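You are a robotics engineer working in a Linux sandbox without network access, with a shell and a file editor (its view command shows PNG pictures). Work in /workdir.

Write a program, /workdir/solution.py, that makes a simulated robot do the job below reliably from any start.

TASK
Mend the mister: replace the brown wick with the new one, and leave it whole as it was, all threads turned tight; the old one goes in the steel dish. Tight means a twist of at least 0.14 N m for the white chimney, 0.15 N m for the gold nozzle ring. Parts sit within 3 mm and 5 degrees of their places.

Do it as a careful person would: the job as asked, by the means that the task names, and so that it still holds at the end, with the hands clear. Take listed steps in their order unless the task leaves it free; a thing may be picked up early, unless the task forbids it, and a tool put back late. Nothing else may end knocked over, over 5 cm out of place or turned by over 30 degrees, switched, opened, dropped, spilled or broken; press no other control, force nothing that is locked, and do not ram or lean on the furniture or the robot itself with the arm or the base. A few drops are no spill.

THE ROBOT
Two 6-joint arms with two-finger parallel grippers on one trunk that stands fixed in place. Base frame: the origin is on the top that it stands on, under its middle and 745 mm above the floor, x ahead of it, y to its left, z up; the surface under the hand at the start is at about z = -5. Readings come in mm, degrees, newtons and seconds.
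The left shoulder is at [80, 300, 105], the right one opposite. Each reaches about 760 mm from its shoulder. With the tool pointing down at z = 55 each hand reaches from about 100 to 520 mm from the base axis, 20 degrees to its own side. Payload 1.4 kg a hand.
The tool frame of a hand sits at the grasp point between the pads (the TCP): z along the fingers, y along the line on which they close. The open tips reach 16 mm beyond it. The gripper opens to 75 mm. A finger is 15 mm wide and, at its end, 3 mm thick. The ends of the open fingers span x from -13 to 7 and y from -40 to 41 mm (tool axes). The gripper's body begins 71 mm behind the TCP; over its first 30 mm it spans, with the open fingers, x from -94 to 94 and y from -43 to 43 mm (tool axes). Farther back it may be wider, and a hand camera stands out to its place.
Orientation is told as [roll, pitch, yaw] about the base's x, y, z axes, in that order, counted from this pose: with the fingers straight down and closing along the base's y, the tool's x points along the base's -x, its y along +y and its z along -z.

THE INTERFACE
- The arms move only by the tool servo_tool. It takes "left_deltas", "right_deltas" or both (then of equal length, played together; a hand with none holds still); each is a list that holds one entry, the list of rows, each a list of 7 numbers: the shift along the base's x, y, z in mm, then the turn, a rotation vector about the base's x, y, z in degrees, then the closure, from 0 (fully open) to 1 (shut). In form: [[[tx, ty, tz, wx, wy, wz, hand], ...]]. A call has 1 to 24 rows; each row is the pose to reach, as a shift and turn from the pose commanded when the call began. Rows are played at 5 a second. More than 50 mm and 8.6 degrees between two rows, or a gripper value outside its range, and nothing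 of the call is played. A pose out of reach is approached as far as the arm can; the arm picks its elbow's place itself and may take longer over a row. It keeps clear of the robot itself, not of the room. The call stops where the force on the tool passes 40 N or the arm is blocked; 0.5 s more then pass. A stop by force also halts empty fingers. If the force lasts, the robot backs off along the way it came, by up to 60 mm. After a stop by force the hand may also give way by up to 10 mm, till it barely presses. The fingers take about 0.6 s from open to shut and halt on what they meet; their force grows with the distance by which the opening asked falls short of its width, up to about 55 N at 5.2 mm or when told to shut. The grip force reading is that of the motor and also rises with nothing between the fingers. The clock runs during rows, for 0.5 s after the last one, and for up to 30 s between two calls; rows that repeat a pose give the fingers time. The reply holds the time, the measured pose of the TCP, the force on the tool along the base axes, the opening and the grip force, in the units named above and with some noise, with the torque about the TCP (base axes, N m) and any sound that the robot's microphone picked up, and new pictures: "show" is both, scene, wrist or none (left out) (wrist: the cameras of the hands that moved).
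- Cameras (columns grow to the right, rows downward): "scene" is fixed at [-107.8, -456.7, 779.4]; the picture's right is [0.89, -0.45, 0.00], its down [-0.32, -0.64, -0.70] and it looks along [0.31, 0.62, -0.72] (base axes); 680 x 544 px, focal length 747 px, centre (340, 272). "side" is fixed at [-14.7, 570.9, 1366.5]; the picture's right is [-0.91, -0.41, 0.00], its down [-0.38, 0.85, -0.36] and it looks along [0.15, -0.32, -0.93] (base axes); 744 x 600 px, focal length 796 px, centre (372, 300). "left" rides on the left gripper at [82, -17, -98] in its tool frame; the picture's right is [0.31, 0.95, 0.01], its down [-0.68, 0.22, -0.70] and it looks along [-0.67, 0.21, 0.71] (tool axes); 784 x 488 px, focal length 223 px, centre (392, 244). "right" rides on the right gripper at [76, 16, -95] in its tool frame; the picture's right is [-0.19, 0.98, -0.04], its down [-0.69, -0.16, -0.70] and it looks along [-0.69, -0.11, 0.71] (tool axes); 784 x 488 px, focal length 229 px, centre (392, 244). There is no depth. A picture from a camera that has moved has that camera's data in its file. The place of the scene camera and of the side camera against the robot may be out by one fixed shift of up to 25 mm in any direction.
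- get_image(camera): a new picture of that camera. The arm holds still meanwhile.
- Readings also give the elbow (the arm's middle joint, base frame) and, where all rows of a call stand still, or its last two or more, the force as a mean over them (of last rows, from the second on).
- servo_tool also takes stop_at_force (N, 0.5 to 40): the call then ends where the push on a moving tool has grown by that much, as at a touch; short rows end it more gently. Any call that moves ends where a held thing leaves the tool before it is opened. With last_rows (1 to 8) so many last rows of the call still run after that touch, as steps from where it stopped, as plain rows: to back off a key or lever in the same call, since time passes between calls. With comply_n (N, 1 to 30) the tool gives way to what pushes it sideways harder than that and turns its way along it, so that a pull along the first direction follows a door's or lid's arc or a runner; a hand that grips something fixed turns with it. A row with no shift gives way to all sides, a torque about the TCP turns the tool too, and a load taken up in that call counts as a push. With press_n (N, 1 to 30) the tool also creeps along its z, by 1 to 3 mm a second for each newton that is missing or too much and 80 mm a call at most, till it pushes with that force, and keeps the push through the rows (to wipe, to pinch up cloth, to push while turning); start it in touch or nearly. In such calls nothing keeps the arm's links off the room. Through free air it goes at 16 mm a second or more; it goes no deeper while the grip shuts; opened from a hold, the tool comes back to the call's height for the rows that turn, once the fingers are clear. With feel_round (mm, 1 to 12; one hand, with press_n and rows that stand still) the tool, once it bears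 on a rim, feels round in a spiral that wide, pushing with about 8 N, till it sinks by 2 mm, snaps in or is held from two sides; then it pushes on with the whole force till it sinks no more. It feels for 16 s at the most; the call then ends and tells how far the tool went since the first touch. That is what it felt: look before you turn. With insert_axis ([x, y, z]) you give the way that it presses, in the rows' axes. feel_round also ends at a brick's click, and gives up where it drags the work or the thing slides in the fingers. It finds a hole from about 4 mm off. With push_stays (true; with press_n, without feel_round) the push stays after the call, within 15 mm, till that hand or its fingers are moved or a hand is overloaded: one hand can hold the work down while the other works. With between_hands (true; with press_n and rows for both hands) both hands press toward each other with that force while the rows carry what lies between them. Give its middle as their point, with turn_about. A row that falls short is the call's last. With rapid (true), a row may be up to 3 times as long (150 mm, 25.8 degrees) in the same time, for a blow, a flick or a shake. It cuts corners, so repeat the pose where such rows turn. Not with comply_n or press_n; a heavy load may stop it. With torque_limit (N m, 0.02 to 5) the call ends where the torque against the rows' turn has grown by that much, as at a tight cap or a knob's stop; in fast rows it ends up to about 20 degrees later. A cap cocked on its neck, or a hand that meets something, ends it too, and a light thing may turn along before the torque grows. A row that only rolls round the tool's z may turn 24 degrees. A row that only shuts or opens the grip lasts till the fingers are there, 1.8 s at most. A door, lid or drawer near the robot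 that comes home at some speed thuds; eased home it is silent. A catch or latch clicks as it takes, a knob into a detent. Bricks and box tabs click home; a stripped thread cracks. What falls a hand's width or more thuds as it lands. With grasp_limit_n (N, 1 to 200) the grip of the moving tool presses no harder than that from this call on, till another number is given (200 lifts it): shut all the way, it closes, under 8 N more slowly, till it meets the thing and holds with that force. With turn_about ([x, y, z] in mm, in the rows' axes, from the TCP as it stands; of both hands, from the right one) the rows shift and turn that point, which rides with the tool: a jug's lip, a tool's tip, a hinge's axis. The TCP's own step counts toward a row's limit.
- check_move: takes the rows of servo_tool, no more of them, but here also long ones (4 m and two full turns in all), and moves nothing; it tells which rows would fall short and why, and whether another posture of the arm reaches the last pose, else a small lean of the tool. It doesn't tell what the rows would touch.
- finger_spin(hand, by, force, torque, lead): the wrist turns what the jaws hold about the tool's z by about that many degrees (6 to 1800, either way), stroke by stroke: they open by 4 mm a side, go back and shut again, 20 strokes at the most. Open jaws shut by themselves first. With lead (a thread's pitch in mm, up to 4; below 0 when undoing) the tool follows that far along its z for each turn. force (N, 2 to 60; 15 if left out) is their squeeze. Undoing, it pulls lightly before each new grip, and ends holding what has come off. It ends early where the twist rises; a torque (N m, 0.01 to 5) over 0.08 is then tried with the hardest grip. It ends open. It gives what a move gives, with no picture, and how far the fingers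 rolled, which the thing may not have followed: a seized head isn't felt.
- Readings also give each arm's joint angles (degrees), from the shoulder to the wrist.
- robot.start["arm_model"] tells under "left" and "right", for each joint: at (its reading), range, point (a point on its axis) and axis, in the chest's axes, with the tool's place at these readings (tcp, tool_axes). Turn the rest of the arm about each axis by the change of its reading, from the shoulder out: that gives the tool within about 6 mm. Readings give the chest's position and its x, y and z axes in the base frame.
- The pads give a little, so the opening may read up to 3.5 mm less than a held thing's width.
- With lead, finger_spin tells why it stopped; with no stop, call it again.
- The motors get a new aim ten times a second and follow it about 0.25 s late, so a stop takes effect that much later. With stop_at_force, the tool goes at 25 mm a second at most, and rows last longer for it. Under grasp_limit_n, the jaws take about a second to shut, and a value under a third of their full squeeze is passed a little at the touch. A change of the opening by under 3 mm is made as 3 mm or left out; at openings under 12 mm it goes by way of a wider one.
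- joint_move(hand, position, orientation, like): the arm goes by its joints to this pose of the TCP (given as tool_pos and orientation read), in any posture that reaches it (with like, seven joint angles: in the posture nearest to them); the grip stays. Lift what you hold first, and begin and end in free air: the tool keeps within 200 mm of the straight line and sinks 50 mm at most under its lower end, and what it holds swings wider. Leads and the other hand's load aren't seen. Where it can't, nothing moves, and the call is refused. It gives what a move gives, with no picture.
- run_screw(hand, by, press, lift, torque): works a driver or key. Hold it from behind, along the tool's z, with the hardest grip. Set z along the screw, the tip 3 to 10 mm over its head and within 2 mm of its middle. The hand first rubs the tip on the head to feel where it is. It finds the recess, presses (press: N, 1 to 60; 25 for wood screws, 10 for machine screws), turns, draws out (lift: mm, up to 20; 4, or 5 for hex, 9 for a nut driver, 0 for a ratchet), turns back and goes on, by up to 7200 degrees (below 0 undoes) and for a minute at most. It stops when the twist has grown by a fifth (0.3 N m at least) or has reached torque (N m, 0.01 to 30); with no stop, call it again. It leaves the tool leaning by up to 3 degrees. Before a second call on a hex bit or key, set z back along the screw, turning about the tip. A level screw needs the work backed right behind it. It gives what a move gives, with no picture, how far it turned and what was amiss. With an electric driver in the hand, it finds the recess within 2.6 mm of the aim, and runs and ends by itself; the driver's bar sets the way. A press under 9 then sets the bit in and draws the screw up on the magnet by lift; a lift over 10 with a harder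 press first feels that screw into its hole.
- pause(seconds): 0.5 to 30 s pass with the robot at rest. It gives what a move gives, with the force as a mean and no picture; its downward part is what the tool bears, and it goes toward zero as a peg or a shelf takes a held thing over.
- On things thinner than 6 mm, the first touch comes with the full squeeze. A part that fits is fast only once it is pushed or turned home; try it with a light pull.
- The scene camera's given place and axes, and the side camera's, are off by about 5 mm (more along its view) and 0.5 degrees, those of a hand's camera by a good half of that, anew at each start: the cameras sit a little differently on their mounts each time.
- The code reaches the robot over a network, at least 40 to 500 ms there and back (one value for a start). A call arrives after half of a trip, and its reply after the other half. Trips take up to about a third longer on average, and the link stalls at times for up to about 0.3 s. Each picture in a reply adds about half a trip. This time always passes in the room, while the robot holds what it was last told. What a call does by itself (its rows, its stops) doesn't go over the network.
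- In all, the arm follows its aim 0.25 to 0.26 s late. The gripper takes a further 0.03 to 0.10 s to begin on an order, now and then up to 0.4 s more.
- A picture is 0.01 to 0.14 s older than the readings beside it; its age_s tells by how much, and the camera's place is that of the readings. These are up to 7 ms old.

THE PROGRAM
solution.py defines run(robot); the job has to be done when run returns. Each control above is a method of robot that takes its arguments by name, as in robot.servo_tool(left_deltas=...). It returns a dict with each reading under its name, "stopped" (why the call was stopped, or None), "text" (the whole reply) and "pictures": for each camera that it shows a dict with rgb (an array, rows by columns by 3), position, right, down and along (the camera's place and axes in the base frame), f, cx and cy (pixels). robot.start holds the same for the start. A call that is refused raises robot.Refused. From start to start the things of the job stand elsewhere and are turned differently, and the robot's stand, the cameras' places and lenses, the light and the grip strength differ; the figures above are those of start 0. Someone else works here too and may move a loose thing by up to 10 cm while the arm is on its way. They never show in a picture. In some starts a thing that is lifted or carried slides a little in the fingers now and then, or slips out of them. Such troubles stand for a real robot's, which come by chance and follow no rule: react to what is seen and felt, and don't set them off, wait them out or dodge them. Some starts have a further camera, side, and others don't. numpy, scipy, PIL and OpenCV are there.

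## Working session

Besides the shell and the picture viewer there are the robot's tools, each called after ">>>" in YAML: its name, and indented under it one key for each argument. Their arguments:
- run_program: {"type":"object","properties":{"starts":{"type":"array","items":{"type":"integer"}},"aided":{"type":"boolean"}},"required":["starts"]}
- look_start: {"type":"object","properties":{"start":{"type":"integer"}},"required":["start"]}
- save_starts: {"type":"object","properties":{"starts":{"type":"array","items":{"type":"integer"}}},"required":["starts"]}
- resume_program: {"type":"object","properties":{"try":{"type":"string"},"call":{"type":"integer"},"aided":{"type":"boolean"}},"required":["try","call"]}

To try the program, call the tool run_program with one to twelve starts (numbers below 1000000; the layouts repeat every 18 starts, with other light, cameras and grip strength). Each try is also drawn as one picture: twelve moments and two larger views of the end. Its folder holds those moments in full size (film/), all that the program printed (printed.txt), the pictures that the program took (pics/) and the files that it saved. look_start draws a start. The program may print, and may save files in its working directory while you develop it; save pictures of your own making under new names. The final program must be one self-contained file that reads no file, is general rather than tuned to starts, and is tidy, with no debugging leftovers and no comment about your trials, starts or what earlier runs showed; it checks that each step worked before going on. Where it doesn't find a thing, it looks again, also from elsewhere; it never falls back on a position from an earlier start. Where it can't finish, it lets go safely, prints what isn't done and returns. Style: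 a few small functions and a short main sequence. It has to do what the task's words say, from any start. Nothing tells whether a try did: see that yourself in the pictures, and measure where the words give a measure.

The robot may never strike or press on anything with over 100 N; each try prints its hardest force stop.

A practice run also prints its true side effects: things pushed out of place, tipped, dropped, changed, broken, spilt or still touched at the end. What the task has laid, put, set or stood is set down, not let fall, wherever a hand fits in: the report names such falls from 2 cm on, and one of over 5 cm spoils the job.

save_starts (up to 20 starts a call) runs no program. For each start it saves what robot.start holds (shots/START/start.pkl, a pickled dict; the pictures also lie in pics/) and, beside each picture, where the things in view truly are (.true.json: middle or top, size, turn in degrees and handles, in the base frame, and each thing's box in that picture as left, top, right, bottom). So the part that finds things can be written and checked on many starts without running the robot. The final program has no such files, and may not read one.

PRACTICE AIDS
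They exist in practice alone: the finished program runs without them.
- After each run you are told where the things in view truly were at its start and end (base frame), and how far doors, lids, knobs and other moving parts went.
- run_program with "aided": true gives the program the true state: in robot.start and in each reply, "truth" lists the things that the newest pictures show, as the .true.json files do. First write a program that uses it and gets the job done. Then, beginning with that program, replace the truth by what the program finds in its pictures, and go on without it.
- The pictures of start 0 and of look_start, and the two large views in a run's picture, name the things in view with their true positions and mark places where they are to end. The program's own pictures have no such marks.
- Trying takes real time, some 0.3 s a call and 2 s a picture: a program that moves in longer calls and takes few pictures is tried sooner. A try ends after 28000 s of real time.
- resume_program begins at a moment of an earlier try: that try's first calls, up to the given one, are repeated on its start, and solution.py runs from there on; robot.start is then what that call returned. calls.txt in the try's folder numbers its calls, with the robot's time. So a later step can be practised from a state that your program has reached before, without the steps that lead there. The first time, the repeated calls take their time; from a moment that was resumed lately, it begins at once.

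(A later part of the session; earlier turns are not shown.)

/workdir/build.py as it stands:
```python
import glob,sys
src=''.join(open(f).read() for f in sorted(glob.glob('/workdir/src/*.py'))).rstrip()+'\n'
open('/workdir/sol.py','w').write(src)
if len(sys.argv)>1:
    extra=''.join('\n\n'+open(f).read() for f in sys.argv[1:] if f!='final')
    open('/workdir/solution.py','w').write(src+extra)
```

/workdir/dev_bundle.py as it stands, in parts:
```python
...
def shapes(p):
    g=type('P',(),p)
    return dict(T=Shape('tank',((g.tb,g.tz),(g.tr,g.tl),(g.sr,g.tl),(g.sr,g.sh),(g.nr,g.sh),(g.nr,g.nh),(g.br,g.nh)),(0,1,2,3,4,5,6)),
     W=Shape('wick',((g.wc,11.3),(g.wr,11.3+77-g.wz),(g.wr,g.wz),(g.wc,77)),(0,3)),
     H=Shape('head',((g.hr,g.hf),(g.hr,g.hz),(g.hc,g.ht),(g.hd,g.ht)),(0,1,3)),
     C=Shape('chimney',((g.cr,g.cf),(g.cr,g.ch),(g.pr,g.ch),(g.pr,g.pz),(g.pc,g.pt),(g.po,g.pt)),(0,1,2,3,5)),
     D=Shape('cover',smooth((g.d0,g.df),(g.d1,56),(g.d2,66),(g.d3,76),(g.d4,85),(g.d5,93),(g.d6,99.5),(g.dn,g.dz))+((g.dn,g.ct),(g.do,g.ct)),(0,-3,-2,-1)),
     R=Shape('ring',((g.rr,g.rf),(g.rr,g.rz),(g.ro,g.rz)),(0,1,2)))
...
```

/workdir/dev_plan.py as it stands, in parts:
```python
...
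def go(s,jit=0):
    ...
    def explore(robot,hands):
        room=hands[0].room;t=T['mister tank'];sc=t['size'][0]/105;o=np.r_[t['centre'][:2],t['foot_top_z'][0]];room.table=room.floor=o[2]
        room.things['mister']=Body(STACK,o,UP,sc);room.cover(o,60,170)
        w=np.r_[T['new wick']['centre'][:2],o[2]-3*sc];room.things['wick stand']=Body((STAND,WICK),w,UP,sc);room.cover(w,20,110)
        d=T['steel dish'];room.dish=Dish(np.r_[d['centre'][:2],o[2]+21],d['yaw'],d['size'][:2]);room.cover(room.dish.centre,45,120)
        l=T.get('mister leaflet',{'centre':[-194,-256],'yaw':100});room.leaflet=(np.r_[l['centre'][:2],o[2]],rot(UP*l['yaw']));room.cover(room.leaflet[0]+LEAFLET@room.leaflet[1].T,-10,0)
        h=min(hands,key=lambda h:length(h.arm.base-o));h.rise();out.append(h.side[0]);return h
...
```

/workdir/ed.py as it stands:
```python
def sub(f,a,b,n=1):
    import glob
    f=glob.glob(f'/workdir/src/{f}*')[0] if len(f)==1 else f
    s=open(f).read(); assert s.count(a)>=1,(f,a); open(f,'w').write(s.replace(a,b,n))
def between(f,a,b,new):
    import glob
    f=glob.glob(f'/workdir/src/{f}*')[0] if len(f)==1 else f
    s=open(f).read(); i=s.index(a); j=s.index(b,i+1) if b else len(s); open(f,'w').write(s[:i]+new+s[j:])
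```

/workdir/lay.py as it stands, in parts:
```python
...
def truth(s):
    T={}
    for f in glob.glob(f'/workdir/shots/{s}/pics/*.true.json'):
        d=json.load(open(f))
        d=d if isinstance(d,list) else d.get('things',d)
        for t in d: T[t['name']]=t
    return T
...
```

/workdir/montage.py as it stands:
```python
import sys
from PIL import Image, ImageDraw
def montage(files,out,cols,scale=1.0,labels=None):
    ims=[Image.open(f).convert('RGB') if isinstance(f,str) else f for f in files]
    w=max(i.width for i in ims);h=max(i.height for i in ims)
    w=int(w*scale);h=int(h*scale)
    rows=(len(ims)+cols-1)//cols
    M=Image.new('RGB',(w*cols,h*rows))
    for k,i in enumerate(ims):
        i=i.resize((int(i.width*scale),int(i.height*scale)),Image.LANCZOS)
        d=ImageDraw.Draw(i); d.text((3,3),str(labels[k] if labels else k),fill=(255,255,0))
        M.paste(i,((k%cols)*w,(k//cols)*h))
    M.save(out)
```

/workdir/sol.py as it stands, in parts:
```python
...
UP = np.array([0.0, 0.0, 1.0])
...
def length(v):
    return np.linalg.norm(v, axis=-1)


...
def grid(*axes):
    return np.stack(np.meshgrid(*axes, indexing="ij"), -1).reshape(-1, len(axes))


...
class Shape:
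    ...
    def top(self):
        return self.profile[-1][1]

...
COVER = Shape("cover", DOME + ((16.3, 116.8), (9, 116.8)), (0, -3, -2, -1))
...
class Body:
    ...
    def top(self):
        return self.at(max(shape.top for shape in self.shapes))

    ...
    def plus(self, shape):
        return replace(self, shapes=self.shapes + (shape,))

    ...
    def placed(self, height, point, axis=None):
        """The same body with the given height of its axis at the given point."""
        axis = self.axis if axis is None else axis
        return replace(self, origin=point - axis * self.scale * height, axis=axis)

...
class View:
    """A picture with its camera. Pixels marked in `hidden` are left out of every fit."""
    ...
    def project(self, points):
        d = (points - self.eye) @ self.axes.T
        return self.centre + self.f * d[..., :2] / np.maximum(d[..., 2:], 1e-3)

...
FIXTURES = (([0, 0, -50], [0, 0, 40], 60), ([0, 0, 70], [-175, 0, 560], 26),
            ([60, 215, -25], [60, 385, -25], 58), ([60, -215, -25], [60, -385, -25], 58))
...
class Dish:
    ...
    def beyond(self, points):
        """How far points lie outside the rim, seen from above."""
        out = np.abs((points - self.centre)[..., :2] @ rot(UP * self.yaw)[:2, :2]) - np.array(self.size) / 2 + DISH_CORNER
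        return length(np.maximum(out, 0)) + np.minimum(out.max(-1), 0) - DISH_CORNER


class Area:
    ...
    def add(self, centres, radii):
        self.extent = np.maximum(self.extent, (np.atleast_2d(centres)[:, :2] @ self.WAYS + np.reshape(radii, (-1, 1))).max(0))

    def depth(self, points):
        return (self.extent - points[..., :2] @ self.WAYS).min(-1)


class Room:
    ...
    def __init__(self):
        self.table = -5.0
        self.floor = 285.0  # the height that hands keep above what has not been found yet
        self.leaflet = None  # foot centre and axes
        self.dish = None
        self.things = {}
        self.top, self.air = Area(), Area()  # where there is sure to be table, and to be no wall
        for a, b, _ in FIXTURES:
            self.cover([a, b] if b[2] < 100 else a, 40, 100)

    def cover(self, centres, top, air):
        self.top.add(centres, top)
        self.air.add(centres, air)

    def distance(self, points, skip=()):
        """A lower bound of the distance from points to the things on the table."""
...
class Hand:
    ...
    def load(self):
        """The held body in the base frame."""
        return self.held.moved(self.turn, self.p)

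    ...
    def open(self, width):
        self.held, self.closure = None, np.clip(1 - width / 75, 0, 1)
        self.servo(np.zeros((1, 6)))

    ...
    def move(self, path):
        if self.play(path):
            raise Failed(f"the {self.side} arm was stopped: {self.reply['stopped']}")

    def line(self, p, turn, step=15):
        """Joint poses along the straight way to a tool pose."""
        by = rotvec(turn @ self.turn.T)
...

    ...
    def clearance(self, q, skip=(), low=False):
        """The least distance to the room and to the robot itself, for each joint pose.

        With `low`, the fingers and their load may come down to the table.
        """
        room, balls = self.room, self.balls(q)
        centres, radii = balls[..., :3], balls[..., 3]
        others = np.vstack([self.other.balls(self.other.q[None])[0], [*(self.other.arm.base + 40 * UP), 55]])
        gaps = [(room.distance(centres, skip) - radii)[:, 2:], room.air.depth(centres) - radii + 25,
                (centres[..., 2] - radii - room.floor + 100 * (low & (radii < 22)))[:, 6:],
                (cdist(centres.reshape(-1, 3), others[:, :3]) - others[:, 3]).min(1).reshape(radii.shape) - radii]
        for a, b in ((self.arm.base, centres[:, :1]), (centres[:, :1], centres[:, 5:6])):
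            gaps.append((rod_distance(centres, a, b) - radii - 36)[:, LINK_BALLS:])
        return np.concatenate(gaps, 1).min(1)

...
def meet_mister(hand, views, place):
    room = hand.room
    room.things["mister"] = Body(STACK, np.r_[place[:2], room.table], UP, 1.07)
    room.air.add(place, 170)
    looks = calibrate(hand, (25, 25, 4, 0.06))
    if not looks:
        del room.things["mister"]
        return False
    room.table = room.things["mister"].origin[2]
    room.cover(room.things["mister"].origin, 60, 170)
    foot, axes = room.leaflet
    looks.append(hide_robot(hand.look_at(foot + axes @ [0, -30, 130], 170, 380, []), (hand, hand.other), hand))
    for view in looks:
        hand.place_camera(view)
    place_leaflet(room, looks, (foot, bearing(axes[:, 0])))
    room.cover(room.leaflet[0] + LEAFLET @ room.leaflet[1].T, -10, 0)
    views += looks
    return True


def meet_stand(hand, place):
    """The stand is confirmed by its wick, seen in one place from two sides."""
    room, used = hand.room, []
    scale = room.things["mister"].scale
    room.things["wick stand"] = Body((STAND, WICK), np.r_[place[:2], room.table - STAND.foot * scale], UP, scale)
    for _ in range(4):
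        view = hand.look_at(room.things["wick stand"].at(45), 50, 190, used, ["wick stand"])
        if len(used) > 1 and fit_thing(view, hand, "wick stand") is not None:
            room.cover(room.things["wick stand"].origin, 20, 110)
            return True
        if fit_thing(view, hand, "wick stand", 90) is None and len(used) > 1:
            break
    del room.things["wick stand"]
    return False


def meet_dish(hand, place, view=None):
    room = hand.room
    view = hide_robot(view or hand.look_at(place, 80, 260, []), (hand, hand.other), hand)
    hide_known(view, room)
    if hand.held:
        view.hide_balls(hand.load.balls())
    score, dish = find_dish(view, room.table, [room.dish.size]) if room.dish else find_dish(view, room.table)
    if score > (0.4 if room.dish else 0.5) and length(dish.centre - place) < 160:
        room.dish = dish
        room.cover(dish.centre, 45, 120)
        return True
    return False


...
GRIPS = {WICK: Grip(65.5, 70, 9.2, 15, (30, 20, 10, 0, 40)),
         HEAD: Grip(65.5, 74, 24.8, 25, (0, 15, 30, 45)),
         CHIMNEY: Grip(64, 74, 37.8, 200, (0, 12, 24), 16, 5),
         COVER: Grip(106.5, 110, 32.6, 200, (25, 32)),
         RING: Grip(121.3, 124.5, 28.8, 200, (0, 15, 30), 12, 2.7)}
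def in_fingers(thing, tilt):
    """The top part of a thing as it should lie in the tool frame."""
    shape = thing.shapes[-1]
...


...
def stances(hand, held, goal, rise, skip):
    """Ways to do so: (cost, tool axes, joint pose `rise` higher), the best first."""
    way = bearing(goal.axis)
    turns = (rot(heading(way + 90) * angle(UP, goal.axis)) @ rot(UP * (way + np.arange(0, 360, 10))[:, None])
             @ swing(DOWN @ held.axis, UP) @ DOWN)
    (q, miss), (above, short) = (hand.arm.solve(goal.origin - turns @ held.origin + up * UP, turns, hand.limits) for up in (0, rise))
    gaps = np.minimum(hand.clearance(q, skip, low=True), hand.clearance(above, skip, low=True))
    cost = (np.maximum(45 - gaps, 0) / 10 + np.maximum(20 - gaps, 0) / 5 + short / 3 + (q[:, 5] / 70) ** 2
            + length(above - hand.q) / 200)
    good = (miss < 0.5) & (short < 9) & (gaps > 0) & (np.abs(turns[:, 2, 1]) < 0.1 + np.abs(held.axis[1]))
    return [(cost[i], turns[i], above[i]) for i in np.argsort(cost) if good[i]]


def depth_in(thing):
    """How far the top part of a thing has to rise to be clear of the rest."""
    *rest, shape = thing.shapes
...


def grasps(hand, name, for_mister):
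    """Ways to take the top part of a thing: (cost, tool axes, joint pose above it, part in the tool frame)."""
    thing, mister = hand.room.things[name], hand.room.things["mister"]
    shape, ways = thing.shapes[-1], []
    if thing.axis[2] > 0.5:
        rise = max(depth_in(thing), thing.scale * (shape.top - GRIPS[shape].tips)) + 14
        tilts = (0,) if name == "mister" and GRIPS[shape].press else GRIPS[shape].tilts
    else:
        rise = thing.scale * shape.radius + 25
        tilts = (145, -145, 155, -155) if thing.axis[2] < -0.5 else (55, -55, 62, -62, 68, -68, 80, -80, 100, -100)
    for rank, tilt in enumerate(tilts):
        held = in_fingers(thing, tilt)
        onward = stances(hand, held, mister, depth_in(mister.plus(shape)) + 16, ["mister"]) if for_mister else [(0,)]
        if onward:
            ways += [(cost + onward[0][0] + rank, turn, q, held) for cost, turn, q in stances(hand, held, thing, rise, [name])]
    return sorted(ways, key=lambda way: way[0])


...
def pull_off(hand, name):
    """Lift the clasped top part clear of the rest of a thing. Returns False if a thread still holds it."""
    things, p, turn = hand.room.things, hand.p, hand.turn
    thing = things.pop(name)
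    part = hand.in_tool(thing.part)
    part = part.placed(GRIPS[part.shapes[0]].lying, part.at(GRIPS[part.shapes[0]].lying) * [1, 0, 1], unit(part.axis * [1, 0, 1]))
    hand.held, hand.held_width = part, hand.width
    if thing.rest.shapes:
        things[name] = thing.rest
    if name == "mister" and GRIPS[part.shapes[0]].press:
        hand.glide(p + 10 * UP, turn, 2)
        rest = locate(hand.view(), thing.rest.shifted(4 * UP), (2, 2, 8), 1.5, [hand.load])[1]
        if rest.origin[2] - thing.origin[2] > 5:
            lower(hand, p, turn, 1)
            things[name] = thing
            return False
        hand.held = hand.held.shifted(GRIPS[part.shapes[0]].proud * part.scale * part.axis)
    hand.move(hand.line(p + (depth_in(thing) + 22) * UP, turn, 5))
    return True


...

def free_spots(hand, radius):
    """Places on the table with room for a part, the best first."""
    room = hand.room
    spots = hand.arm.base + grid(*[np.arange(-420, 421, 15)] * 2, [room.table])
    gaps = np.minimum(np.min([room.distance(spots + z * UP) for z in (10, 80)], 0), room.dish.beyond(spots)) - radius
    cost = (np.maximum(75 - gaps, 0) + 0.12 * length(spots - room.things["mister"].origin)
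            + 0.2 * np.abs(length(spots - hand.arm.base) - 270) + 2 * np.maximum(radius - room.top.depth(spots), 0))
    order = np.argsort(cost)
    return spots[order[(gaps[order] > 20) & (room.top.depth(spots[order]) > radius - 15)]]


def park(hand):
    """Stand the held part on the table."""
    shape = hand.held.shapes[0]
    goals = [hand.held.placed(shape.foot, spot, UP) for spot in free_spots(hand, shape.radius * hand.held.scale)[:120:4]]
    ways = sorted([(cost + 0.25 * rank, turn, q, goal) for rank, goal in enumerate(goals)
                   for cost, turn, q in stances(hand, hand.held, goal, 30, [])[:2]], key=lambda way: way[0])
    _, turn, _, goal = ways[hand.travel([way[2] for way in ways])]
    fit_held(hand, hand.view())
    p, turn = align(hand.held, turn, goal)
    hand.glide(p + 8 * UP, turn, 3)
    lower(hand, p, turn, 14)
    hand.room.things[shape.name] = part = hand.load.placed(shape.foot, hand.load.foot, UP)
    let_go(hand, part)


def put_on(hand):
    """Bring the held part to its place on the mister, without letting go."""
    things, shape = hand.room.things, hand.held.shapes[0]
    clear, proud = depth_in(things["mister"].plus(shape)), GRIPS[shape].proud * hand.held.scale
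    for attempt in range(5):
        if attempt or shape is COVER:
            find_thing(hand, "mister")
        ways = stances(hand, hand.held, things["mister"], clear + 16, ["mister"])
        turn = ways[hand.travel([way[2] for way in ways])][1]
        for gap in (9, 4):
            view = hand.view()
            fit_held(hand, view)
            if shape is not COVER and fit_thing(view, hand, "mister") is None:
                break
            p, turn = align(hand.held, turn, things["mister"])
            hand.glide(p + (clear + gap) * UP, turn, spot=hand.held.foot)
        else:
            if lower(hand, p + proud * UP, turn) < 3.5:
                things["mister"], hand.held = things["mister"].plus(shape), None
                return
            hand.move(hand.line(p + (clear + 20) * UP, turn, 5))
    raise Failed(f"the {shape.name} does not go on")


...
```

```bash
cd /workdir && cat lay.py && python3 - <<'E'
from lay import truth
import numpy as np
np.set_printoptions(precision=0,suppress=True,linewidth=200)
for s in range(18):
    T=truth(s);print(s,' '.join('%s%s'%(k.split()[-1][:4],np.array(T[k]['centre'][:2])) for k in('mister tank','new wick','steel dish','mister leaflet') if k in T),'yaw',T.get('mister leaflet',{}).get('yaw'), [k for k in T if k not in ('mister tank','new wick','steel dish','mister leaflet','brown wick','black mist head','white chimney','wooden cover','gold nozzle ring','wick stand')])
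E
cat > t2.py <<'E'
import sys;sys.argv=sys.argv[:1]
import dev_plan,sol
from sol import *
def park2(hand):
    shape = hand.held.shapes[0]
    sp=free_spots(hand, shape.radius * hand.held.scale)
    if shape is COVER:
        print(len(sp),sp[:120:4,:2].tolist())
        goals = [hand.held.placed(shape.foot, spot, UP) for spot in sp[:120:4]]
        W=[stances(hand, hand.held, goal, 30, []) for goal in goals];print([len(w) for w in W]); print('now',hand.q,hand.clearance(hand.q[None]),hand.p)
        ways = sorted([(cost + 0.25 * rank, turn, q, goal) for rank, goal in enumerate(goals)
                   for cost, turn, q in W[rank][:2]], key=lambda way: way[0])
        for w in ways[:5]: print(w[0],w[2],w[3].origin,hand.clearance(w[2][None]))
    park(hand)
sol.park=park2
for s in (3,17): dev_plan.go(s)
E
python3 t2.py
```

```text
import json,glob,numpy as np,pickle
def truth(s):
    T={}
    for f in glob.glob(f'/workdir/shots/{s}/pics/*.true.json'):
        d=json.load(open(f))
        d=d if isinstance(d,list) else d.get('things',d)
        for t in d: T[t['name']]=t
    return T
if __name__=='__main__':
  for s in range(18):
    T=truth(s);st=pickle.load(open(f'shots/{s}/start.pkl','rb'))
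    f=lambda n:(np.round(T[n]['centre'][:2]).astype(int).tolist(),round(T[n]['yaw'])) if n in T else None
    print(s,'s=%.2f'%(T['mister tank']['size'][0]/105),'M',f('mister tank')[0],'W',f('new wick')[0],'St',f('wick stand'),'D',f('steel dish'),'L',f('mister leaflet'),'scene',np.round(st['pictures']['scene']['position']).astype(int).tolist())
0 tank[179.  45.] wick[ 131. -126.] dish[289. 498.] leaf[515. 155.] yaw -93.0 ['mist dish']
1 tank[295. 314.] wick[-22. 198.] dish[574. 295.] leaf[351. -59.] yaw -151.0 ['mist dish']
2 tank[339. 163.] wick[207. 206.] dish[746.  62.] leaf[ 459. -159.] yaw 175.0 ['mist dish']
3 tank[202. 157.] wick[ 151. -194.] dish[171. 442.] leaf[431. 157.] yaw -92.0 ['mist dish']
4 tank[140. -49.] wick[ 213. -210.] dish[184. 400.] leaf[487.  91.] yaw -101.0 ['mist dish']
5 tank[375. 241.] wick[162. 167.] dish[735. 180.] leaf[ 454. -116.] yaw 174.0 ['mist dish']
6 tank[152.  42.] wick[  36. -112.] dish[249. 414.] leaf[472.  64.] yaw -113.0 ['mist dish']
7 tank[349. 330.] wick[137. 166.] dish[647. 317.] leaf[479. -58.] yaw -155.0 ['mist dish']
8 tank[112.  81.] wick[-39. -88.] dish[211. 494.] leaf[314.   3.] yaw -117.0 ['mist dish']
9 tank[186. 173.] wick[ 103. -129.] dish[214. 432.] leaf[485. 108.] yaw -116.0 ['mist dish']
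10 tank[167. 155.] wick[ 116. -103.] dish[ 27. 507.] leaf[400. 233.] yaw -66.0 ['mist dish']
11 tank[193. 202.] wick[ 26. 136.] dish[628. 164.] leaf[376. -90.] yaw -176.0 ['mist dish']
12 tank[145.  75.] wick[  89. -102.] dish[168. 553.] leaf[450. 201.] yaw -97.0 ['mist dish']
13 tank[180.  86.] wick[145. -54.] dish[144. 475.] leaf[447. 242.] yaw -99.0 ['mist dish']
14 tank[ 220. -111.] wick[ 144. -484.] dish[157. 130.] leaf[ 464. -226.] yaw -85.0 ['mist dish']
15 tank[148.  77.] wick[127. -95.] dish[280. 475.] leaf[526. 121.] yaw -98.0 ['mist dish']
16 tank[163. 147.] wick[  57. -114.] dish[177. 518.] leaf[455. 118.] yaw -98.0 ['mist dish']
17 tank[170. -44.] wick[ 52. 119.] dish[ 192. -467.] yaw None ['mist dish']
0 []
[]
now [ 51.7 -21.7  93.4  86.  105.5  37.8] [21.6] [196.  158.1 247.4]
The mister is not mended: the left arm has no free way.
0 []
[]
now [ 51.7 -21.7  93.4  86.  105.5  37.8] [21.6] [196.  158.1 247.4]
3 l | nozzle@[150.  15.] g37 [t25 g23] rows 477 1s
12 [[-135.0, 90.0], [-150.0, 75.0], [-150.0, 90.0]]
[0, 0, 0]
now [67.8 -7.1 85.4 77.9 93.3  7. ] [24.8] [166.8 -49.5 238.5]
The mister is not mended: the right arm has no free way.
12 [[-135.0, 90.0], [-150.0, 75.0], [-150.0, 90.0]]
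[0, 0, 0]
now [67.8 -7.1 85.4 77.9 93.3  7. ] [24.8] [166.8 -49.5 238.5]
17 r | nozzle@[ 210. -195.] g37 [t25 g85] rows 495 1s
```

```bash
cd /workdir && ls shots/3/pics shots/17/pics && python3 - <<'E'
from montage import montage
import glob
fs=[f'shots/{s}/pics/000_scene.png' for s in (3,17,11,8)]
montage(fs,'m1.png',2,0.85,[3,17,11,8])
E
```

```text
shots/17/pics:
000_left.json
000_left.png
000_left.true.json
000_right.json
000_right.png
000_right.true.json
000_scene.json
000_scene.png
000_scene.true.json
000_side.json
000_side.png
000_side.true.json

shots/3/pics:
000_left.json
000_left.png
000_left.true.json
000_right.json
000_right.png
000_right.true.json
000_scene.json
000_scene.png
000_scene.true.json
000_side.json
000_side.png
000_side.true.json
```

View /workdir/m1.png

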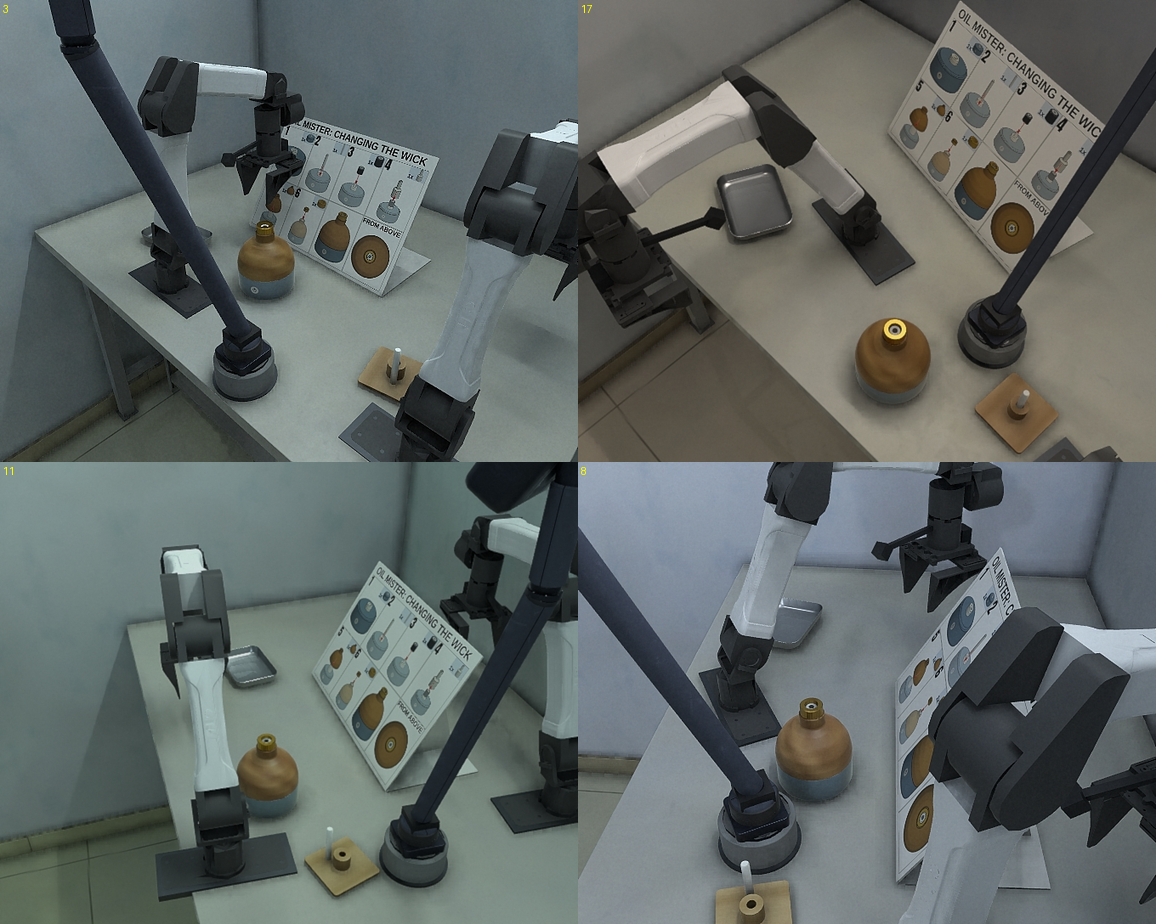

